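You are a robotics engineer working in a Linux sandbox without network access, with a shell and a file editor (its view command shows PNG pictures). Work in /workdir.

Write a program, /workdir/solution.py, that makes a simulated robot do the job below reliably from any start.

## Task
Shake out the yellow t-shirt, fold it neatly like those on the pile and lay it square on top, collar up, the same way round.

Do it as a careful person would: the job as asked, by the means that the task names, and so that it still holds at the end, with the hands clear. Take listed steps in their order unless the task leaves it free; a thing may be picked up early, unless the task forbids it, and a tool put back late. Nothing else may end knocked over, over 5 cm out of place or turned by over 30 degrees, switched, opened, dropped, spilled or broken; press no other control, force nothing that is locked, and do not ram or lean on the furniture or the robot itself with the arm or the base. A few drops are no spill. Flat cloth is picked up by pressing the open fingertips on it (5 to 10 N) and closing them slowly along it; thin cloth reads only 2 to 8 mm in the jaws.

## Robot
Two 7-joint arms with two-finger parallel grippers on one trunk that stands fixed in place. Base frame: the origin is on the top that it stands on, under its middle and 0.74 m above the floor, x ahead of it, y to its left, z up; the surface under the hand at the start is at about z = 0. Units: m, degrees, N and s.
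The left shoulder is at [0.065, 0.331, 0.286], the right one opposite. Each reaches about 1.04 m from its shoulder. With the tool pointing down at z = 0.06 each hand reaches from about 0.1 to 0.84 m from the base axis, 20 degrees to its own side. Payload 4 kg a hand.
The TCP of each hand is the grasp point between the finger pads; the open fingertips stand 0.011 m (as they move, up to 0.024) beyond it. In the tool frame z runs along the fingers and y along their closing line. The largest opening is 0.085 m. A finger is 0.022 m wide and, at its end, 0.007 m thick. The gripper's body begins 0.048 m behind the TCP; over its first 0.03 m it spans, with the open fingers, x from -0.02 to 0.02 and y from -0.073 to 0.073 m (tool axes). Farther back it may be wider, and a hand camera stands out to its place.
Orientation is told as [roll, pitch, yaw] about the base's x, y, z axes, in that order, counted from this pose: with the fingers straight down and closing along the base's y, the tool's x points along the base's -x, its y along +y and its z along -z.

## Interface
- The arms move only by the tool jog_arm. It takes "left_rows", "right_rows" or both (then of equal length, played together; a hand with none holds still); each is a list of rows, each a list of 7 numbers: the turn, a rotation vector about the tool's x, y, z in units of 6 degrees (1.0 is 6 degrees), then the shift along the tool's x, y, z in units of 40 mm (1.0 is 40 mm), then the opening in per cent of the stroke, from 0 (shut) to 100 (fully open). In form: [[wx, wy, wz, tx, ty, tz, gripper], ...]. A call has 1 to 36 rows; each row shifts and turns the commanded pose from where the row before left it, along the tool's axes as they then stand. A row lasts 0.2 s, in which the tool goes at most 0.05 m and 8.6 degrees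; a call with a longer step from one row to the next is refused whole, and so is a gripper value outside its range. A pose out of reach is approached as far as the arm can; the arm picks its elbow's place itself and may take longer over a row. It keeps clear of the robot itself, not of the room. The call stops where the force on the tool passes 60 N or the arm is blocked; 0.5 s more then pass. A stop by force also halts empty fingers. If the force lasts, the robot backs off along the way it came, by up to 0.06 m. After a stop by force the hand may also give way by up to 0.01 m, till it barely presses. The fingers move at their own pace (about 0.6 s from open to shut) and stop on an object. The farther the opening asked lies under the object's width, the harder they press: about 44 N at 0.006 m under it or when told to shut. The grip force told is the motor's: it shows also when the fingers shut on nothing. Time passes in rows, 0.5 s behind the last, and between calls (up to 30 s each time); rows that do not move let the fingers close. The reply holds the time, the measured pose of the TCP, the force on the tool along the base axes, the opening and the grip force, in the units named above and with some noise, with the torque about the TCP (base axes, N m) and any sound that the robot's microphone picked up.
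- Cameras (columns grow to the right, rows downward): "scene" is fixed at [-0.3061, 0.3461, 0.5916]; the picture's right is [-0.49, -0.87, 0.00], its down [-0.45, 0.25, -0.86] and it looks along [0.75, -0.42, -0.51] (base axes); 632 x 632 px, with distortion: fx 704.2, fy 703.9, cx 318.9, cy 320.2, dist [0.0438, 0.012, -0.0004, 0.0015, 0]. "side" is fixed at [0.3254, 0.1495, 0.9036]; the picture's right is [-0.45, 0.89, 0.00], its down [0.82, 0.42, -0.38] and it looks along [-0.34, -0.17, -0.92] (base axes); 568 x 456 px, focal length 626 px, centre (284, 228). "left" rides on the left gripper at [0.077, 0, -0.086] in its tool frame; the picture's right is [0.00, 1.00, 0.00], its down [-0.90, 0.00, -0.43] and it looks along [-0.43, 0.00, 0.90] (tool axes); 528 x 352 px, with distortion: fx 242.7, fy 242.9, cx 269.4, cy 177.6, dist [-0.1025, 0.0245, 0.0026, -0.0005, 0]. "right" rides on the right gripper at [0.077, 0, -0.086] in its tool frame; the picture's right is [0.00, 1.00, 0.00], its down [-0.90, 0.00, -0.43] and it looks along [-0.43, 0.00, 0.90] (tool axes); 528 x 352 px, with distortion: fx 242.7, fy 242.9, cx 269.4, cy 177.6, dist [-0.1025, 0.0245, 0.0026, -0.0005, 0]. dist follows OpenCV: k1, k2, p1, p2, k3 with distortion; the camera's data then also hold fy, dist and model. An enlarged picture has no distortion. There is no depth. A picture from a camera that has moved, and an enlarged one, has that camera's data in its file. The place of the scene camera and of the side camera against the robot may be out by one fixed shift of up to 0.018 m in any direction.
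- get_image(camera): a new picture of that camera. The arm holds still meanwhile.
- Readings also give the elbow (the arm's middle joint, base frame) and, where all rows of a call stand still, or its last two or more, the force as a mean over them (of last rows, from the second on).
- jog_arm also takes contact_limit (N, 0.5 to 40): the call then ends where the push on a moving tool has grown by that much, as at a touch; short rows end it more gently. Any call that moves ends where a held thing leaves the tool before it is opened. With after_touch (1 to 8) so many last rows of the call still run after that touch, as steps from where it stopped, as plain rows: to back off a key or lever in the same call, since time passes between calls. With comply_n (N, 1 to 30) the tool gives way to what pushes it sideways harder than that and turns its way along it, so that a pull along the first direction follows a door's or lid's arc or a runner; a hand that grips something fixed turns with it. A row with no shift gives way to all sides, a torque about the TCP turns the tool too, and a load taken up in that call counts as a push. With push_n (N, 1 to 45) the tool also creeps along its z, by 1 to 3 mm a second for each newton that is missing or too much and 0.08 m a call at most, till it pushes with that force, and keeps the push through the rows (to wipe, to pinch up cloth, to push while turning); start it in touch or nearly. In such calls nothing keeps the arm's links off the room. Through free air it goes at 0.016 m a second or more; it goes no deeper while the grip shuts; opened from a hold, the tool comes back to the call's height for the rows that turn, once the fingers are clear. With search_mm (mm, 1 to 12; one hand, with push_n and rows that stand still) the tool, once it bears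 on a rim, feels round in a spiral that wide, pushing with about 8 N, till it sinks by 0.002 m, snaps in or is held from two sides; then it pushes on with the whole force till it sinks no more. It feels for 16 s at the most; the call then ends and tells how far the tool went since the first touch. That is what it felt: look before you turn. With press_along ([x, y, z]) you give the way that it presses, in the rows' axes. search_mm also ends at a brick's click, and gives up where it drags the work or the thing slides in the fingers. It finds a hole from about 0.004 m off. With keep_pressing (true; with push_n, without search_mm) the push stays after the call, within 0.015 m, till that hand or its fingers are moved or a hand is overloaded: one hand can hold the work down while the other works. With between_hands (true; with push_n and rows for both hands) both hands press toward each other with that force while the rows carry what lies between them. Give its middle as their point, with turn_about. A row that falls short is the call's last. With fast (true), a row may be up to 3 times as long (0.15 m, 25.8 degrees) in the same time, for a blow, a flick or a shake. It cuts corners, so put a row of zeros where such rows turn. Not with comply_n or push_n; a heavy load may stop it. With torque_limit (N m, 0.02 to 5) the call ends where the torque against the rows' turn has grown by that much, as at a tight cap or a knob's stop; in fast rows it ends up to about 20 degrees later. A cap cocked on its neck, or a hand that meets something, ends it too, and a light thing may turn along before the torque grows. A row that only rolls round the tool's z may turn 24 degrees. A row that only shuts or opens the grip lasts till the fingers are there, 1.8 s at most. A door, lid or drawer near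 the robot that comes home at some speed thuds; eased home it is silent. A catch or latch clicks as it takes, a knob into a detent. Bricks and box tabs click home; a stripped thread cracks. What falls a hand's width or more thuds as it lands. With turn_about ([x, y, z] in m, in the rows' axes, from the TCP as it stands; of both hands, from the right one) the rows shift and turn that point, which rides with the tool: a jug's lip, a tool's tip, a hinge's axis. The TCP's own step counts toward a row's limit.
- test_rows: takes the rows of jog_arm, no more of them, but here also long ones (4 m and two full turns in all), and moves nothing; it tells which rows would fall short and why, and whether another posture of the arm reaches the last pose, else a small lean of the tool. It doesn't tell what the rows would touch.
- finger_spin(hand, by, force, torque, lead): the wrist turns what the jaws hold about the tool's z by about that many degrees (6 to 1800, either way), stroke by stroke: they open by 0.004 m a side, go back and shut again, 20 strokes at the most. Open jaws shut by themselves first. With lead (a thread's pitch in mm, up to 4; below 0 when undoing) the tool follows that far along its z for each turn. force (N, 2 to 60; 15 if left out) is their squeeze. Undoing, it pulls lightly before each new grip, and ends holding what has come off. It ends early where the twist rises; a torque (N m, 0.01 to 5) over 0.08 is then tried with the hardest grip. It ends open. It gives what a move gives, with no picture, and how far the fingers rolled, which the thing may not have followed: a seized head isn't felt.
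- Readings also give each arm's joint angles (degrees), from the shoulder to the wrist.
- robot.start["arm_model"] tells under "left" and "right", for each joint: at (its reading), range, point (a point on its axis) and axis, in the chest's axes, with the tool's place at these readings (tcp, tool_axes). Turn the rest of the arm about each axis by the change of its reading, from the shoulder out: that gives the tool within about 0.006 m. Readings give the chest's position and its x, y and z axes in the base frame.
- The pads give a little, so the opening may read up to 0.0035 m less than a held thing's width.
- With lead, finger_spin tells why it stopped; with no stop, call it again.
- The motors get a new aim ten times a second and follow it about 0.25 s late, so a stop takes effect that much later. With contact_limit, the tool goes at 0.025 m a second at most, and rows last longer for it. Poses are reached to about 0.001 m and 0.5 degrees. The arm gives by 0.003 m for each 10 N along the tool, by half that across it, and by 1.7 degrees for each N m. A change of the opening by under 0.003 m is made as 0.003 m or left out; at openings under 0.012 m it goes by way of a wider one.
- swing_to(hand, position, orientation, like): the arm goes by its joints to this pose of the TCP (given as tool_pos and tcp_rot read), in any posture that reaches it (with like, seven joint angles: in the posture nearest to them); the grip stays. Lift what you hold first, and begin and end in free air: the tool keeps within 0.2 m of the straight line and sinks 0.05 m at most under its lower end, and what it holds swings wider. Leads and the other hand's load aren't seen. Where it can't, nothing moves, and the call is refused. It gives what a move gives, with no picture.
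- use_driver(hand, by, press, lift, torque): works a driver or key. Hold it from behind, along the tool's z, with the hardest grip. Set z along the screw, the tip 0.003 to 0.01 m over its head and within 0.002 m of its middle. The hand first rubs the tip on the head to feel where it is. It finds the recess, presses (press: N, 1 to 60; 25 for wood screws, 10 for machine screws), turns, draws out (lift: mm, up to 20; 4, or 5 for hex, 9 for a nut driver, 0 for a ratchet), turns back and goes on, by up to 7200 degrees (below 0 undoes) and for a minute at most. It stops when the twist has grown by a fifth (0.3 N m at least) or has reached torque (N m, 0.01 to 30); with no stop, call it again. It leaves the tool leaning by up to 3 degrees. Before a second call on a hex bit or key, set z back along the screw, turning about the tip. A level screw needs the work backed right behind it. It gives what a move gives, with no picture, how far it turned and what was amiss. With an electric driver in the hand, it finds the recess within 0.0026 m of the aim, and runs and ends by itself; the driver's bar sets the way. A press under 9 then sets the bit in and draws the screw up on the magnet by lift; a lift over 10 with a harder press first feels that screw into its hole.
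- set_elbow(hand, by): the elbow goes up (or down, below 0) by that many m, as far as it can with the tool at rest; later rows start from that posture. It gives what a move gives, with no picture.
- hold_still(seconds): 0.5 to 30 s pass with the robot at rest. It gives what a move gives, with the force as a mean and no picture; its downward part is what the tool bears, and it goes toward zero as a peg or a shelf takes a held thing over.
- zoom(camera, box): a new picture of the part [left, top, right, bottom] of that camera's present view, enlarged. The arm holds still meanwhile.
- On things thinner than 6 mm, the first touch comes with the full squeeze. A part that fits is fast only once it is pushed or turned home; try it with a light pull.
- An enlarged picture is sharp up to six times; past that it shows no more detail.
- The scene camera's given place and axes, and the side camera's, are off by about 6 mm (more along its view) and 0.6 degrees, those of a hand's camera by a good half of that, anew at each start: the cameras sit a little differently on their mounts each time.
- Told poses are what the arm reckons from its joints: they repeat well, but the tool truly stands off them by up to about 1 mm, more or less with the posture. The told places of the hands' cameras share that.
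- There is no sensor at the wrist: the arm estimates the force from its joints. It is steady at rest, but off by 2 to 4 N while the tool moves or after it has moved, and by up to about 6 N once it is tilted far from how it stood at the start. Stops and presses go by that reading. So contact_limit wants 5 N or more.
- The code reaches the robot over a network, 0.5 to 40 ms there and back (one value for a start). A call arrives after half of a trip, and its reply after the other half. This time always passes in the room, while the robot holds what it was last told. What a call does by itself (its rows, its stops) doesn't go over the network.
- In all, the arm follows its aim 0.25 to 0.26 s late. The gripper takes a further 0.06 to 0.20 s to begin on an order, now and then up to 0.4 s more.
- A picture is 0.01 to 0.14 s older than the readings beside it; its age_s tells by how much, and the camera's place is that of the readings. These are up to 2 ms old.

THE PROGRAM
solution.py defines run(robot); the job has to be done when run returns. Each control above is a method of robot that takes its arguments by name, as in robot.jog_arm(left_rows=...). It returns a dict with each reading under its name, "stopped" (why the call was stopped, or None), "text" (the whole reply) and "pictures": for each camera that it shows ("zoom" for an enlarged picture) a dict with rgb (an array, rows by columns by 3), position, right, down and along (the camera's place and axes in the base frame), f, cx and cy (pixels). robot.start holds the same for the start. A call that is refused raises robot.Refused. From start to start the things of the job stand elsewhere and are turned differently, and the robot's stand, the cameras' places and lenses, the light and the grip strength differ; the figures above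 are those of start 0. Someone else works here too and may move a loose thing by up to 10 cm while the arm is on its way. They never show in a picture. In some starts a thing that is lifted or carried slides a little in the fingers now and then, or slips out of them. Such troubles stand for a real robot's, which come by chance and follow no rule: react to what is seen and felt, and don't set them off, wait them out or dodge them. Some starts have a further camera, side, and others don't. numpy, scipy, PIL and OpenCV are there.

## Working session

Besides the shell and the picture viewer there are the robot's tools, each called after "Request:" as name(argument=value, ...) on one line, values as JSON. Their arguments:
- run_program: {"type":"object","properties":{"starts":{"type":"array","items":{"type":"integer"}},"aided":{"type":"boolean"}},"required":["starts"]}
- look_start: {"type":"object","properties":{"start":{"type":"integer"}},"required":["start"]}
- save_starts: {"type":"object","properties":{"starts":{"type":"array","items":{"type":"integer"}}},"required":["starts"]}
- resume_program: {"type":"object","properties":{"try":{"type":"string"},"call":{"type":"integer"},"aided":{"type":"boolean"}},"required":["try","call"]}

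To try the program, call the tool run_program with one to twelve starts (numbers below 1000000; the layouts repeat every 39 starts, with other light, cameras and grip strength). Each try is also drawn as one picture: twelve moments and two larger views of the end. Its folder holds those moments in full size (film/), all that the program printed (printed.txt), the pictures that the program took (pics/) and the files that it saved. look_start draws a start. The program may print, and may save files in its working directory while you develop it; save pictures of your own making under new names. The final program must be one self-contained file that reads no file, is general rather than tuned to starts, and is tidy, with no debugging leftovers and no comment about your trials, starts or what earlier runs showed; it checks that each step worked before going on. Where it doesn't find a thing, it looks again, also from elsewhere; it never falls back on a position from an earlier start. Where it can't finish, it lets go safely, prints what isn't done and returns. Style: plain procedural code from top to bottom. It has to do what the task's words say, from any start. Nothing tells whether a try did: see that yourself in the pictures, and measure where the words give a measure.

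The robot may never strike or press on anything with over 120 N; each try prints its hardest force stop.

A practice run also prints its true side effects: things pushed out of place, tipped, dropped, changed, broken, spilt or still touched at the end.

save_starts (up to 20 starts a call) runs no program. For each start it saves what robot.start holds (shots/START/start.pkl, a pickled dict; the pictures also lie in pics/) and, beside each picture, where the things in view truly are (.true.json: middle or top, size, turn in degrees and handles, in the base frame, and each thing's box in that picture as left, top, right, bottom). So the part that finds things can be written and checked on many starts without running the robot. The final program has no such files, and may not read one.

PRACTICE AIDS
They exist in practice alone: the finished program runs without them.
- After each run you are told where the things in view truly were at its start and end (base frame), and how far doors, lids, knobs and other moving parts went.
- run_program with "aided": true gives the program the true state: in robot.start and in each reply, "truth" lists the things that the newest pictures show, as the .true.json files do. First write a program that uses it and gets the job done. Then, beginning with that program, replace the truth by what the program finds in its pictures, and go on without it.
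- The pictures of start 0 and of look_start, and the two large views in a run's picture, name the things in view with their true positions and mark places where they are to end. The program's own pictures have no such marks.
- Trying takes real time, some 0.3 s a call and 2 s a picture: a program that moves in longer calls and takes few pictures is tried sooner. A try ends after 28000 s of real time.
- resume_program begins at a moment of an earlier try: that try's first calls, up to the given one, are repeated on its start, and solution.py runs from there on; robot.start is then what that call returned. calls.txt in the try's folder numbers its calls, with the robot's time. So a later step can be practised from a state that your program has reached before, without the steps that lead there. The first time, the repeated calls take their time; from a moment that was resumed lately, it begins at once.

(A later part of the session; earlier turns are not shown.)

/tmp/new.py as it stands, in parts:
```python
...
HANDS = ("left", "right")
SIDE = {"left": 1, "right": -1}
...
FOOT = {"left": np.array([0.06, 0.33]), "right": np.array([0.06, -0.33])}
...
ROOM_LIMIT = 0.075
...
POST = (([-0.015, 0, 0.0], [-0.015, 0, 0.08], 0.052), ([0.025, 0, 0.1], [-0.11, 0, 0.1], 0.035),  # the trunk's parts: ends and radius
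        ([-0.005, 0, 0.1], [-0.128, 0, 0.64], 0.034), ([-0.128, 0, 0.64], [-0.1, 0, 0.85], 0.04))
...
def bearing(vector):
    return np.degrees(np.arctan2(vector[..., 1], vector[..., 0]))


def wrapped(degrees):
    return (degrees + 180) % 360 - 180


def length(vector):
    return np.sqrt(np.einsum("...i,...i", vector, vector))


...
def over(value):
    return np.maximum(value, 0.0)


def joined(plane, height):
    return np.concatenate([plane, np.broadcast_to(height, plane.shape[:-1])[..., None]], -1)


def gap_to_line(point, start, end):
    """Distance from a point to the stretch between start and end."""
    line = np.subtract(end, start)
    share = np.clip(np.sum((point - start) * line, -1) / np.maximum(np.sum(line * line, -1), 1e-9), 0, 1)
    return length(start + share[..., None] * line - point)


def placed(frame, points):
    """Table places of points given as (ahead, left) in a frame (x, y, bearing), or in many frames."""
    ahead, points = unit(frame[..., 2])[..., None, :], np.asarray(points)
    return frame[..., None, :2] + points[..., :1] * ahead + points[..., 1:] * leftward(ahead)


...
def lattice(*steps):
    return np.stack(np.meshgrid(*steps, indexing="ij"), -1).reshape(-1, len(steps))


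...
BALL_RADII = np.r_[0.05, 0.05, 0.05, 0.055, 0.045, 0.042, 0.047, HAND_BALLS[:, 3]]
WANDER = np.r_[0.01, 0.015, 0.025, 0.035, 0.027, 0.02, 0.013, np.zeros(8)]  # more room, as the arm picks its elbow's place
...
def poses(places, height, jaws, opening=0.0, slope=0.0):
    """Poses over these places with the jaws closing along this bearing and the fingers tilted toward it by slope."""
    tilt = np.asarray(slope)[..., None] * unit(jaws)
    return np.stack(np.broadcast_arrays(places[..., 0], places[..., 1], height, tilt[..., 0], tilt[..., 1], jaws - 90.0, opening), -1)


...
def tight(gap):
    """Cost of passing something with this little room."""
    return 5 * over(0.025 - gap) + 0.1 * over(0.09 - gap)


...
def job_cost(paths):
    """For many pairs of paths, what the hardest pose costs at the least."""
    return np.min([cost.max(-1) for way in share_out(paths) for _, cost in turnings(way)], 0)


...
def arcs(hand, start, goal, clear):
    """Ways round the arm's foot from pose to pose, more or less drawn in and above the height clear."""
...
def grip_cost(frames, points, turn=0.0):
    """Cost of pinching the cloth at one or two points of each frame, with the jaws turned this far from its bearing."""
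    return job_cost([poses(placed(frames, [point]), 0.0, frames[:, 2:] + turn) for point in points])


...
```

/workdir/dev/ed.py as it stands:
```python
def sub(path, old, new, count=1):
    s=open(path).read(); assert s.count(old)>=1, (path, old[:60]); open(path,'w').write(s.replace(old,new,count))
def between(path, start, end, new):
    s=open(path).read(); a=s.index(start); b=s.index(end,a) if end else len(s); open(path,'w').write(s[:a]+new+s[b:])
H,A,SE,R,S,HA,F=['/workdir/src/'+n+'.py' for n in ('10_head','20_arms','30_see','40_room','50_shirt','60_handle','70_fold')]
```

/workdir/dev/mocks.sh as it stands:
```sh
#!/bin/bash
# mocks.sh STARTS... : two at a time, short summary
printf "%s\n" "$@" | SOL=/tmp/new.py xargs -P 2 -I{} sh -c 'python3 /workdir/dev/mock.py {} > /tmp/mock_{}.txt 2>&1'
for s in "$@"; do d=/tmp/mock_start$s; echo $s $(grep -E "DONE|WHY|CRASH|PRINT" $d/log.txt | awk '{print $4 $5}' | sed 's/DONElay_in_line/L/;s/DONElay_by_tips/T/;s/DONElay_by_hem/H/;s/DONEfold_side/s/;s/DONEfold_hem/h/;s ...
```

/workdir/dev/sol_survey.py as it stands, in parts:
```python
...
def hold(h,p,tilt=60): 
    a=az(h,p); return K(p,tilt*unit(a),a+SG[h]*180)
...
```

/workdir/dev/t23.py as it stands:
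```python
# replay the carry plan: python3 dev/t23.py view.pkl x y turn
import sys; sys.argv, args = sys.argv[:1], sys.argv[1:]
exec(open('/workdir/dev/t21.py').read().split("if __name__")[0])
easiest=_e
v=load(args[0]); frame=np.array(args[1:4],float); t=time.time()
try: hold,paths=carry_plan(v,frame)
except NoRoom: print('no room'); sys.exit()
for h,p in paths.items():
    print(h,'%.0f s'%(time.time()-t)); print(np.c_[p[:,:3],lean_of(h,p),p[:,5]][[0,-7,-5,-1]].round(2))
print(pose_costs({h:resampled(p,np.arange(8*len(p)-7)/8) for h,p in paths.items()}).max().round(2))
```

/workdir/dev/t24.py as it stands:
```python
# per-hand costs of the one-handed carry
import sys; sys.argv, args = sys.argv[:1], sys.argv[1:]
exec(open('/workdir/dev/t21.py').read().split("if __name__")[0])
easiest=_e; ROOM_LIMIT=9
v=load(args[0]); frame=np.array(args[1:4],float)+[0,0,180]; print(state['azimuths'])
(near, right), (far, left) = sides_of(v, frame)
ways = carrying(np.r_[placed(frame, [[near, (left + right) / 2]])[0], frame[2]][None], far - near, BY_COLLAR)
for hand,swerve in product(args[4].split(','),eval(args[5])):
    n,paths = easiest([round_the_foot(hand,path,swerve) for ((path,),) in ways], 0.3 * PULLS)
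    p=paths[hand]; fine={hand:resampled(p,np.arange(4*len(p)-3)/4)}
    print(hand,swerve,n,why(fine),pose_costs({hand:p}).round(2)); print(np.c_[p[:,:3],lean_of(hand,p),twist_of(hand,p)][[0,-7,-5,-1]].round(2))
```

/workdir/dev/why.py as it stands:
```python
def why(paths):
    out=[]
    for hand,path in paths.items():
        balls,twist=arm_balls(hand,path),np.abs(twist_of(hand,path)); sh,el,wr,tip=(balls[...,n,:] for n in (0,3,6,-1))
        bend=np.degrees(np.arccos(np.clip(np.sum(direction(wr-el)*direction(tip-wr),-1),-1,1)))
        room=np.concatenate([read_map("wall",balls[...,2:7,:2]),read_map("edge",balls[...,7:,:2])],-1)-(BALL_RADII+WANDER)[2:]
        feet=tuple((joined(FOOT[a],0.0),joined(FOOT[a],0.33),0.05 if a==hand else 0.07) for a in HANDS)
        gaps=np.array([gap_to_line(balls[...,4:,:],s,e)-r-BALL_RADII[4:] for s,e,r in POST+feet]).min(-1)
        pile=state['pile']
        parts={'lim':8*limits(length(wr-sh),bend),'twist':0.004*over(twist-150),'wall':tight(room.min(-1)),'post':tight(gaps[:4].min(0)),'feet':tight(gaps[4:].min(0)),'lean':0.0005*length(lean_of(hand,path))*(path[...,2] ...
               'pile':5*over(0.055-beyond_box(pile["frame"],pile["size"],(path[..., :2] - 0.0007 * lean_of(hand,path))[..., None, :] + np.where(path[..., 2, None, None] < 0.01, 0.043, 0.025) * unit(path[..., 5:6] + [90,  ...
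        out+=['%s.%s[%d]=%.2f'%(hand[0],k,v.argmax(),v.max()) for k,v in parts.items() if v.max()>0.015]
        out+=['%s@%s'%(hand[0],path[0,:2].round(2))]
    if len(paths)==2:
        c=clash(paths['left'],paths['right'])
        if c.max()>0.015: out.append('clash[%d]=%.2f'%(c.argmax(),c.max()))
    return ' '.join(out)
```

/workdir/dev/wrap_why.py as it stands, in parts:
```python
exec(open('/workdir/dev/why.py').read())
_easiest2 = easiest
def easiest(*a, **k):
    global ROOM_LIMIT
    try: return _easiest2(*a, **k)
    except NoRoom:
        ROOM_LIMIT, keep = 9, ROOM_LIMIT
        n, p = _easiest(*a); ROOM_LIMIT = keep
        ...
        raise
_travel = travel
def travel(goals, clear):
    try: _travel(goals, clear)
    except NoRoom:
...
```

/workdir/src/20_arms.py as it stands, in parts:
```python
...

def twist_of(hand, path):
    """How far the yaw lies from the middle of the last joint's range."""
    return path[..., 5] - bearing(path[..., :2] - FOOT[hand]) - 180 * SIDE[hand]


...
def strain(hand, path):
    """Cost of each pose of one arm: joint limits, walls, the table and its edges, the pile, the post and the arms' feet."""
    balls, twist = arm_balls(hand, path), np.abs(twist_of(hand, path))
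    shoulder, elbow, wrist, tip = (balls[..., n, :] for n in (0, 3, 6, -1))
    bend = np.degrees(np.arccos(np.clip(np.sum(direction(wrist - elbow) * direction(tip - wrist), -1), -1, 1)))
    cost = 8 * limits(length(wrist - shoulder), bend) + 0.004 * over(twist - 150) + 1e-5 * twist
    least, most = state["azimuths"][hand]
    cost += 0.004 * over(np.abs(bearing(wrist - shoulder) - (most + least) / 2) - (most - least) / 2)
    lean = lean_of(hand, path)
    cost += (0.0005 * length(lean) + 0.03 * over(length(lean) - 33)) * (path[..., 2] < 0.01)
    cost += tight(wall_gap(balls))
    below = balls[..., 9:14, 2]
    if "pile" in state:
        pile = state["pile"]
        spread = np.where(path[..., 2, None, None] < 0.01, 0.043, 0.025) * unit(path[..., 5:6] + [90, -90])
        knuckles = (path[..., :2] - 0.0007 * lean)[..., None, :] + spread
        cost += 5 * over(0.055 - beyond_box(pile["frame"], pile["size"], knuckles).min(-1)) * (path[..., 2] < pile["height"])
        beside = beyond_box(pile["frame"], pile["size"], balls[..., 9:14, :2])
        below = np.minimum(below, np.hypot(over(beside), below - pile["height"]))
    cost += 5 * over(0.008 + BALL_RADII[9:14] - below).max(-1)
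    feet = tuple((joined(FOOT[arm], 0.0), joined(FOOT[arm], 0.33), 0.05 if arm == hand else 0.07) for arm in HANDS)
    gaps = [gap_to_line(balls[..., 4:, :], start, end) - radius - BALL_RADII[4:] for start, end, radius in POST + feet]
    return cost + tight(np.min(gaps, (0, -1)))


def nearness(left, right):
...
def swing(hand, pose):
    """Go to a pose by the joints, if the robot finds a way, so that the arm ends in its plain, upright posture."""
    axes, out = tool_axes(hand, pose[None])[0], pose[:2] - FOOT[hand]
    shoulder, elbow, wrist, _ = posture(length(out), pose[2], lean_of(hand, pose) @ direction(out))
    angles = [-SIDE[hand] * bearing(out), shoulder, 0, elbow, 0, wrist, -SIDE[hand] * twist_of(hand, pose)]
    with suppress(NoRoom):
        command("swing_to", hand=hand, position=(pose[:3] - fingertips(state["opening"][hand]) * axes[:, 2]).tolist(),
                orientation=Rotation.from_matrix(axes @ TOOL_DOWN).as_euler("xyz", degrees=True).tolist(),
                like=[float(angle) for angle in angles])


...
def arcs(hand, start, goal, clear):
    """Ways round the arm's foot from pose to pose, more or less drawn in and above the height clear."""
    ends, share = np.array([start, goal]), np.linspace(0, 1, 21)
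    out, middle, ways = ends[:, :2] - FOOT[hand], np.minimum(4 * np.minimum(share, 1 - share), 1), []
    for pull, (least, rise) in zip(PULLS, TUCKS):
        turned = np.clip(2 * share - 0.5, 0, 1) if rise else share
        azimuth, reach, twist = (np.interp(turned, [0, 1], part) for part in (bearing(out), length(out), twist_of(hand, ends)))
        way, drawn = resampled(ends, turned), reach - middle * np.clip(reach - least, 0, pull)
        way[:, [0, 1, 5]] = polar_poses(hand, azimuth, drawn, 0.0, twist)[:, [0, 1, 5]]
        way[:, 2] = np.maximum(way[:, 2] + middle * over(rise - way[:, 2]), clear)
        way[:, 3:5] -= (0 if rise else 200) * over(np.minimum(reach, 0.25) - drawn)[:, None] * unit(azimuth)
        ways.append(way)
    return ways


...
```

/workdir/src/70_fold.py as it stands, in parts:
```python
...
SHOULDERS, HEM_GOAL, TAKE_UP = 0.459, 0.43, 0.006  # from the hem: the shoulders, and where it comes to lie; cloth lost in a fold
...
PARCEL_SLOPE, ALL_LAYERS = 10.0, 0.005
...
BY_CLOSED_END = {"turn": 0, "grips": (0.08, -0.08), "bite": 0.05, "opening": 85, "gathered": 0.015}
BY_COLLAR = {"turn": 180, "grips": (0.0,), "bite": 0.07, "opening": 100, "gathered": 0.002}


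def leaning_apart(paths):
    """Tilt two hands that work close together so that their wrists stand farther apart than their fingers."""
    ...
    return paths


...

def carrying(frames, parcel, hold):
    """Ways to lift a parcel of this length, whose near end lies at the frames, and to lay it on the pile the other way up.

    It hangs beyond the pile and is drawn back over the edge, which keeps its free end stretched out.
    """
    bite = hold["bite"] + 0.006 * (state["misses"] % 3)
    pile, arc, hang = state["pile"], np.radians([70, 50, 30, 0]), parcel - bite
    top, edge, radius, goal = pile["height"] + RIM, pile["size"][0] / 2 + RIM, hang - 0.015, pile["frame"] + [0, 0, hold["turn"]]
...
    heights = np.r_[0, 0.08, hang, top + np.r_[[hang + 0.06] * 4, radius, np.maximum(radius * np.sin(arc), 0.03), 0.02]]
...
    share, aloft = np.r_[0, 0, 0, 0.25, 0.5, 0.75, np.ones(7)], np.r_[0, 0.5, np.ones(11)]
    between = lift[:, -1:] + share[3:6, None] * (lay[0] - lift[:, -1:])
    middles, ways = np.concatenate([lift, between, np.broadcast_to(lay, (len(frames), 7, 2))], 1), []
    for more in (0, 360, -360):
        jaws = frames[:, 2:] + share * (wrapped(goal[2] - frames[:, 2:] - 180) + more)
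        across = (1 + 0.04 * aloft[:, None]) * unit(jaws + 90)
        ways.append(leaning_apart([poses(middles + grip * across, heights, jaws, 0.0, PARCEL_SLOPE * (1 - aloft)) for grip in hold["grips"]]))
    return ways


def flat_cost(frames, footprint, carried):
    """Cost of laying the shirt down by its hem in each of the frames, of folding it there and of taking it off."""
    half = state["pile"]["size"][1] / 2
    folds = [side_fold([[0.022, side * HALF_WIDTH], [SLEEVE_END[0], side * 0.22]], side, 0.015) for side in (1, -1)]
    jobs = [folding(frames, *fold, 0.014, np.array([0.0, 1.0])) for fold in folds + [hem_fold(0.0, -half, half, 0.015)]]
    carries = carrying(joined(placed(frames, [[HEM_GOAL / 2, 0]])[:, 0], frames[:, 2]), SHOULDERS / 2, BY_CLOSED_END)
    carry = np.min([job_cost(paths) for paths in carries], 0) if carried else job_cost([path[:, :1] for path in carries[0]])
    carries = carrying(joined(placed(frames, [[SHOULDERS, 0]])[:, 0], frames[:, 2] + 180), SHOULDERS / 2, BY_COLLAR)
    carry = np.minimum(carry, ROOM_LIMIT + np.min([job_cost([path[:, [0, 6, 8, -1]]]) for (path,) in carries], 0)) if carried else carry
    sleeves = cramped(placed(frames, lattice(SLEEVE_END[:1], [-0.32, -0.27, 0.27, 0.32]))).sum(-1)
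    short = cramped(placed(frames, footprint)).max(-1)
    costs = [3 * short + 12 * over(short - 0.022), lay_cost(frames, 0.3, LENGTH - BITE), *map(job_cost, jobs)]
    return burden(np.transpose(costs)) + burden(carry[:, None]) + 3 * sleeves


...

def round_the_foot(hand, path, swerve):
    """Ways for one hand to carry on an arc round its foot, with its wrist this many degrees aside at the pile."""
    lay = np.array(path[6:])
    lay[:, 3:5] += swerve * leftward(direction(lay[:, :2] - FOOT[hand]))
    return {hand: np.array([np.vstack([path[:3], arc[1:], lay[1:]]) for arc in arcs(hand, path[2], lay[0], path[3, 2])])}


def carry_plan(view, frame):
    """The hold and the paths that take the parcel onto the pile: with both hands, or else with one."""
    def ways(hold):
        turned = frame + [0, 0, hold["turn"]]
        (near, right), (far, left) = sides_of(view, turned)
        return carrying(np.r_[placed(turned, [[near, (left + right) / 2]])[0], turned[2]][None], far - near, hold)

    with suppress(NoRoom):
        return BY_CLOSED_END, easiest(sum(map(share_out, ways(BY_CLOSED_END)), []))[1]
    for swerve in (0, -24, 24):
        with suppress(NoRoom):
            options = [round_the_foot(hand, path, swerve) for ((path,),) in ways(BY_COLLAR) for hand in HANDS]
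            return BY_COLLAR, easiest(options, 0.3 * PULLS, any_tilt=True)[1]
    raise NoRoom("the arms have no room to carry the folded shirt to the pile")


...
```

```bash
cd /workdir; python3 - <<'E'
exec(open('/workdir/dev/ed.py').read())
sub(A,'''def twist_of(hand, path):
    """How far the yaw lies from the middle of the last joint's range."""
    return path[..., 5] - bearing(path[..., :2] - FOOT[hand]) - 180 * SIDE[hand]
''','''def azimuth_of(hand, path):
    """Bearing of the fingertips from the arm's foot; behind it, it is counted the way round that the wrist stands."""
    out = path[..., :2] - FOOT[hand]
    wrist = bearing(out - 0.004 * path[..., 3:5])
    return wrist + wrapped(bearing(out) - wrist)


def twist_of(hand, path):
    """How far the yaw lies from the middle of the last joint's range."""
    return path[..., 5] - azimuth_of(hand, path) - 180 * SIDE[hand]
''')
sub(A,'''    angles = [-SIDE[hand] * bearing(out), shoulder''','''    angles = [-SIDE[hand] * azimuth_of(hand, pose), shoulder''')
sub(A,'''        azimuth, reach, twist = (np.interp(turned, [0, 1], part) for part in (bearing(out), length(out), twist_of(hand, ends)))
''','''        azimuth, reach, twist = (np.interp(turned, [0, 1], part) for part in polar)
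''')
sub(A,'''    out, middle, ways = ends[:, :2] - FOOT[hand], np.minimum(4 * np.minimum(share, 1 - share), 1), []
''','''    polar = azimuth_of(hand, ends), length(ends[:, :2] - FOOT[hand]), twist_of(hand, ends)
    middle, ways = np.minimum(4 * np.minimum(share, 1 - share), 1), []
''')
sub(A,'''    feet = tuple((joined(FOOT[arm], 0.0), joined(FOOT[arm], 0.33), 0.05 if arm == hand else 0.07) for arm in HANDS)
    gaps = [gap_to_line(balls[..., 4:, :], start, end) - radius - BALL_RADII[4:] for start, end, radius in POST + feet]
    return cost + tight(np.min(gaps, (0, -1)))
''','''    feet = tuple((joined(FOOT[arm], 0.0), joined(FOOT[arm], 0.33), 0.05 if arm == hand else 0.07) for arm in HANDS)
    radii = BALL_RADII + over(WANDER - 0.02)
    gaps = [gap_to_line(balls[..., 3:, :], start, end) - radius - radii[3:] for start, end, radius in POST + feet]
    return cost + tight(np.min(gaps, (0, -1)))
''')
E
sed -i 's/balls\[...,4:,:\],s,e)-r-BALL_RADII\[4:\]/balls[...,3:,:],s,e)-r-(BALL_RADII+over(WANDER-0.02))[3:]/' dev/why.py
python3 dev/t24.py /tmp/mock_start3/view09.pkl 0.465 0.307 -130.937 left "(0,)" | head -2;  python3 dev/t24.py runs/032_start165/view12.pkl 0.501 -0.124 140.4 right,left "(-24,24)"; python3 dev/t23.py runs/032_start165/view12.pkl 0.501 -0.124 140.4
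```

```text
{'left': (np.int64(-168), np.int64(78)), 'right': (np.int64(24), np.int64(174))}
left 0 4 l.post[94]=0.29 l@[0.21 0.01] [0.01 0.   0.   0.   0.   0.   0.   0.   0.   0.   0.   0.   0.   0.   0.   0.   0.   0.   0.   0.01 0.01 0.   0.01 0.01 0.01 0.01 0.01 0.01 0.01]
{'left': (np.int64(-138), np.int64(18)), 'right': (np.int64(-174), np.int64(174))}
right -24 4 r.twist[112]=0.09 r@[0.2  0.12] [0.01 0.   0.   0.   0.   0.   0.   0.   0.   0.   0.   0.   0.   0.   0.   0.   0.   0.   0.   0.   0.   0.   0.   0.   0.   0.03 0.06 0.08 0.1 ]
[[   0.2     0.12    0.      7.71   -6.37  -21.86]
 [  -0.28   -0.32    0.29    0.58   23.99 -133.61]
 [  -0.21   -0.39    0.21   -5.56   23.35 -148.38]
 [  -0.13   -0.48    0.08  -14.89   18.83 -173.33]]
right 24 2 r.twist[8]=0.09 r@[0.2  0.12] [0.04 0.04 0.09 0.07 0.04 0.02 0.   0.   0.01 0.01 0.01 0.01 0.01 0.01 0.   0.   0.   0.   0.   0.   0.   0.   0.   0.   0.   0.   0.   0.   0.  ]
[[  0.2    0.12   0.     7.71  -6.37 158.14]
 [ -0.28  -0.32   0.29  -0.58 -23.99  46.39]
 [ -0.21  -0.39   0.21   5.56 -23.35  31.62]
 [ -0.13  -0.48   0.08  23.07 -34.01   6.67]]
left -24 2 l.post[108]=0.27 l.feet[104]=0.06 l@[0.2  0.12] [0.01 0.   0.   0.   0.   0.   0.   0.   0.   0.   0.   0.   0.   0.   0.   0.   0.01 0.01 0.01 0.01 0.01 0.01 0.01 0.01 0.01 0.03 0.1  0.28 0.27]
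[[  0.2    0.12   0.     8.51   5.21 -74.5 ]
 [ -0.28  -0.32   0.29 -50.84 -22.44 -17.12]
 [ -0.21  -0.39   0.21 -39.57 -38.1  -24.44]
 [ -0.13  -0.48   0.08  -5.83 -19.24 -31.92]]
left 24 2 l.twist[88]=0.05 l.post[75]=0.30 l@[0.2  0.12] [0.01 0.   0.   0.   0.   0.   0.   0.   0.   0.   0.   0.   0.01 0.01 0.01 0.01 0.01 0.01 0.01 0.02 0.04 0.05 0.06 0.06 0.03 0.02 0.01 0.02 0.09]
[[  0.2    0.12   0.     8.73   5.36 105.5 ]
 [ -0.28  -0.32   0.29  28.35 -34.99 162.88]
 [ -0.21  -0.39   0.21  40.73 -37.99 155.56]
 [ -0.13  -0.48   0.08  45.   -44.07 148.08]]
no room
```

```bash
cd /workdir; python3 - <<'E'
exec(open('/workdir/dev/ed.py').read())
sub(F,'def carrying(frames, parcel, hold):','def carrying(frames, parcel, hold, lean=0.0):')
sub(F,'''    It hangs beyond the pile and is drawn back over the edge, which keeps its free end stretched out.
''','''    It hangs beyond the pile, from fingers that lean this far, and is drawn back over the edge, which stretches its free end.
''')
sub(F,'''        ways.append(leaning_apart([poses(middles + grip * across, heights, jaws, 0.0, PARCEL_SLOPE * (1 - aloft)) for grip in hold["grips"]]))
''','''        ways.append(leaning_apart([poses(middles + grip * across, heights, jaws, 0.0, slope) for grip in hold["grips"]]))
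''')
sub(F,'''    between = lift[:, -1:]''','''    slope = PARCEL_SLOPE * (1 - aloft) + lean * np.r_[share[:8], 0.5, 0.25, 0, 0, 0]
    between = lift[:, -1:]''')
between(F,'def round_the_foot','def carry_plan','''def round_the_foot(hand, path):
    """Ways for one hand to carry on an arc round its foot."""
    return {hand: np.array([np.vstack([path[:3], arc[1:], path[7:]]) for arc in arcs(hand, path[2], path[6], path[3, 2])])}


''')
sub(F,'    def ways(hold):','    def ways(hold, lean=0.0):')
sub(F,'far - near, hold)\n','far - near, hold, lean)\n')
sub(F,'''    for swerve in (0, -24, 24):''','''    for lean in CARRYING_LEANS:''')
sub(F,'round_the_foot(hand, path, swerve) for ((path,),) in ways(BY_COLLAR) for','round_the_foot(hand, path) for ((path,),) in ways(BY_COLLAR, lean) for')
sub(F,'''"gathered": 0.002}
''','''"gathered": 0.002}
CARRYING_LEANS = (0, -25, 25)
''')
between(F,'    carries = carrying(joined(placed(frames, [[HEM_GOAL','    sleeves = cramped','''    carry = carry_cost(frames) if carried else grip_cost(frames, lattice([HEM_GOAL / 2 + BY_CLOSED_END["bite"]], BY_CLOSED_END["grips"]))
''')
sub(F,'def flat_cost(','''def carry_cost(frames):
    """Cost of carrying off a shirt that was folded in each of the frames; it costs more if one hand has to do it."""
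    closed_ends, collars = (joined(placed(frames, [[ahead, 0]])[:, 0], frames[:, 2]) for ahead in (HEM_GOAL / 2, SHOULDERS))
    with_two = [job_cost(paths) for paths in carrying(closed_ends, SHOULDERS / 2, BY_CLOSED_END)]
    with_one = [ROOM_LIMIT + job_cost([path[:, [0, 2, 6, 8, -1]]]) for lean in CARRYING_LEANS
                for (path,) in carrying(collars + [0, 0, 180], SHOULDERS / 2, BY_COLLAR, lean)]
    return np.min(with_two + with_one, 0)


def flat_cost(''')
E
sed -n '/^def carrying/,/^def best_each/p' src/70_fold.py; cat src/*.py dev/wrap.py dev/wrap_why.py > /tmp/new.py; dev/mocks.sh 3 9 27 12;  grep -h MOCK /tmp/mock_{3,9,27,12}.txt | cut -c1-170; grep -hE "release" /tmp/mock_start{3,9,27}/log.txt | grep -E " 0.0[78]" | cut -c1-100
```

```text
def carrying(frames, parcel, hold, lean=0.0):
    """Ways to lift a parcel of this length, whose near end lies at the frames, and to lay it on the pile the other way up.

    It hangs beyond the pile, from fingers that lean this far, and is drawn back over the edge, which stretches its free end.
    """
    bite = hold["bite"] + 0.006 * (state["misses"] % 3)
    pile, arc, hang = state["pile"], np.radians([70, 50, 30, 0]), parcel - bite
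    top, edge, radius, goal = pile["height"] + RIM, pile["size"][0] / 2 + RIM, hang - 0.015, pile["frame"] + [0, 0, hold["turn"]]
    ahead = np.r_[edge + 0.05, edge + 0.04, edge - radius * np.cos(arc), bite - hold["gathered"] - parcel / 2]
    heights = np.r_[0, 0.08, hang, top + np.r_[[hang + 0.06] * 4, radius, np.maximum(radius * np.sin(arc), 0.03), 0.02]]
    lift, lay = placed(frames, np.add([[0, 0], [0.02, 0], [0.7 * hang, 0]], [bite, 0])), placed(goal, np.c_[ahead, 0 * ahead])
    share, aloft = np.r_[0, 0, 0, 0.25, 0.5, 0.75, np.ones(7)], np.r_[0, 0.5, np.ones(11)]
    slope = PARCEL_SLOPE * (1 - aloft) + lean * np.r_[share[:8], 0.5, 0.25, 0, 0, 0]
    between = lift[:, -1:] + share[3:6, None] * (lay[0] - lift[:, -1:])
    middles, ways = np.concatenate([lift, between, np.broadcast_to(lay, (len(frames), 7, 2))], 1), []
    for more in (0, 360, -360):
        jaws = frames[:, 2:] + share * (wrapped(goal[2] - frames[:, 2:] - 180) + more)
        across = (1 + 0.04 * aloft[:, None]) * unit(jaws + 90)
        ways.append(leaning_apart([poses(middles + grip * across, heights, jaws, 0.0, slope) for grip in hold["grips"]]))
    return ways


def carry_cost(frames):
    """Cost of carrying off a shirt that was folded in each of the frames; it costs more if one hand has to do it."""
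    closed_ends, collars = (joined(placed(frames, [[ahead, 0]])[:, 0], frames[:, 2]) for ahead in (HEM_GOAL / 2, SHOULDERS))
    with_two = [job_cost(paths) for paths in carrying(closed_ends, SHOULDERS / 2, BY_CLOSED_END)]
    with_one = [ROOM_LIMIT + job_cost([path[:, [0, 2, 6, 8, -1]]]) for lean in CARRYING_LEANS
                for (path,) in carrying(collars + [0, 0, 180], SHOULDERS / 2, BY_COLLAR, lean)]
    return np.min(with_two + with_one, 0)


def flat_cost(frames, footprint, carried):
    """Cost of laying the shirt down by its hem in each of the frames, of folding it there and of taking it off."""
    half = state["pile"]["size"][1] / 2
    folds = [side_fold([[0.022, side * HALF_WIDTH], [SLEEVE_END[0], side * 0.22]], side, 0.015) for side in (1, -1)]
    jobs = [folding(frames, *fold, 0.014, np.array([0.0, 1.0])) for fold in folds + [hem_fold(0.0, -half, half, 0.015)]]
    carry = carry_cost(frames) if carried else grip_cost(frames, lattice([HEM_GOAL / 2 + BY_CLOSED_END["bite"]], BY_CLOSED_END["grips"]))
    sleeves = cramped(placed(frames, lattice(SLEEVE_END[:1], [-0.32, -0.27, 0.27, 0.32]))).sum(-1)
    short = cramped(placed(frames, footprint)).max(-1)
    costs = [3 * short + 12 * over(short - 0.022), lay_cost(frames, 0.3, LENGTH - BITE), *map(job_cost, jobs)]
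    return burden(np.transpose(costs)) + burden(carry[:, None]) + 3 * sleeves


def best_each_way(frames, cost, count):
3 LLTTHssh(c)K. 0 sim time 447 holding 133 real 105
9 LLTTHssh(c)K. 0 sim time 389 holding 128 real 102
27 LLTTHssh(c)K. 1 sim time 428 holding 134 real 102
12 LLT(t)T(h)H(h)H(h)H(h)H(h)H(h)H(h)! 1 sim time 563 holding 158 real 162
MOCK wall/post 30 left 0.465 0.011 [-0.2   0.07  0.43]
MOCK wall/post 170.6 left 0.001 0.249 [0.17 0.22 0.47]
  337   88 #135 release l[  0.415   0.33    0.014 227.465] F0 w7.0/0 e0.00 r[   0.201    0.081    0.
  424  101 #166 release r[  -0.122   -0.268    0.072 -135.001] F0 w7.0/0 e0.01
  362   99 #151 release r[  -0.123   -0.538    0.074 -315.   ] F0 w7.0/0 e0.02
  395   98 #160 release l[-0.278 -0.093  0.072 -0.   ] F0 w7.0/0 e0.01
```

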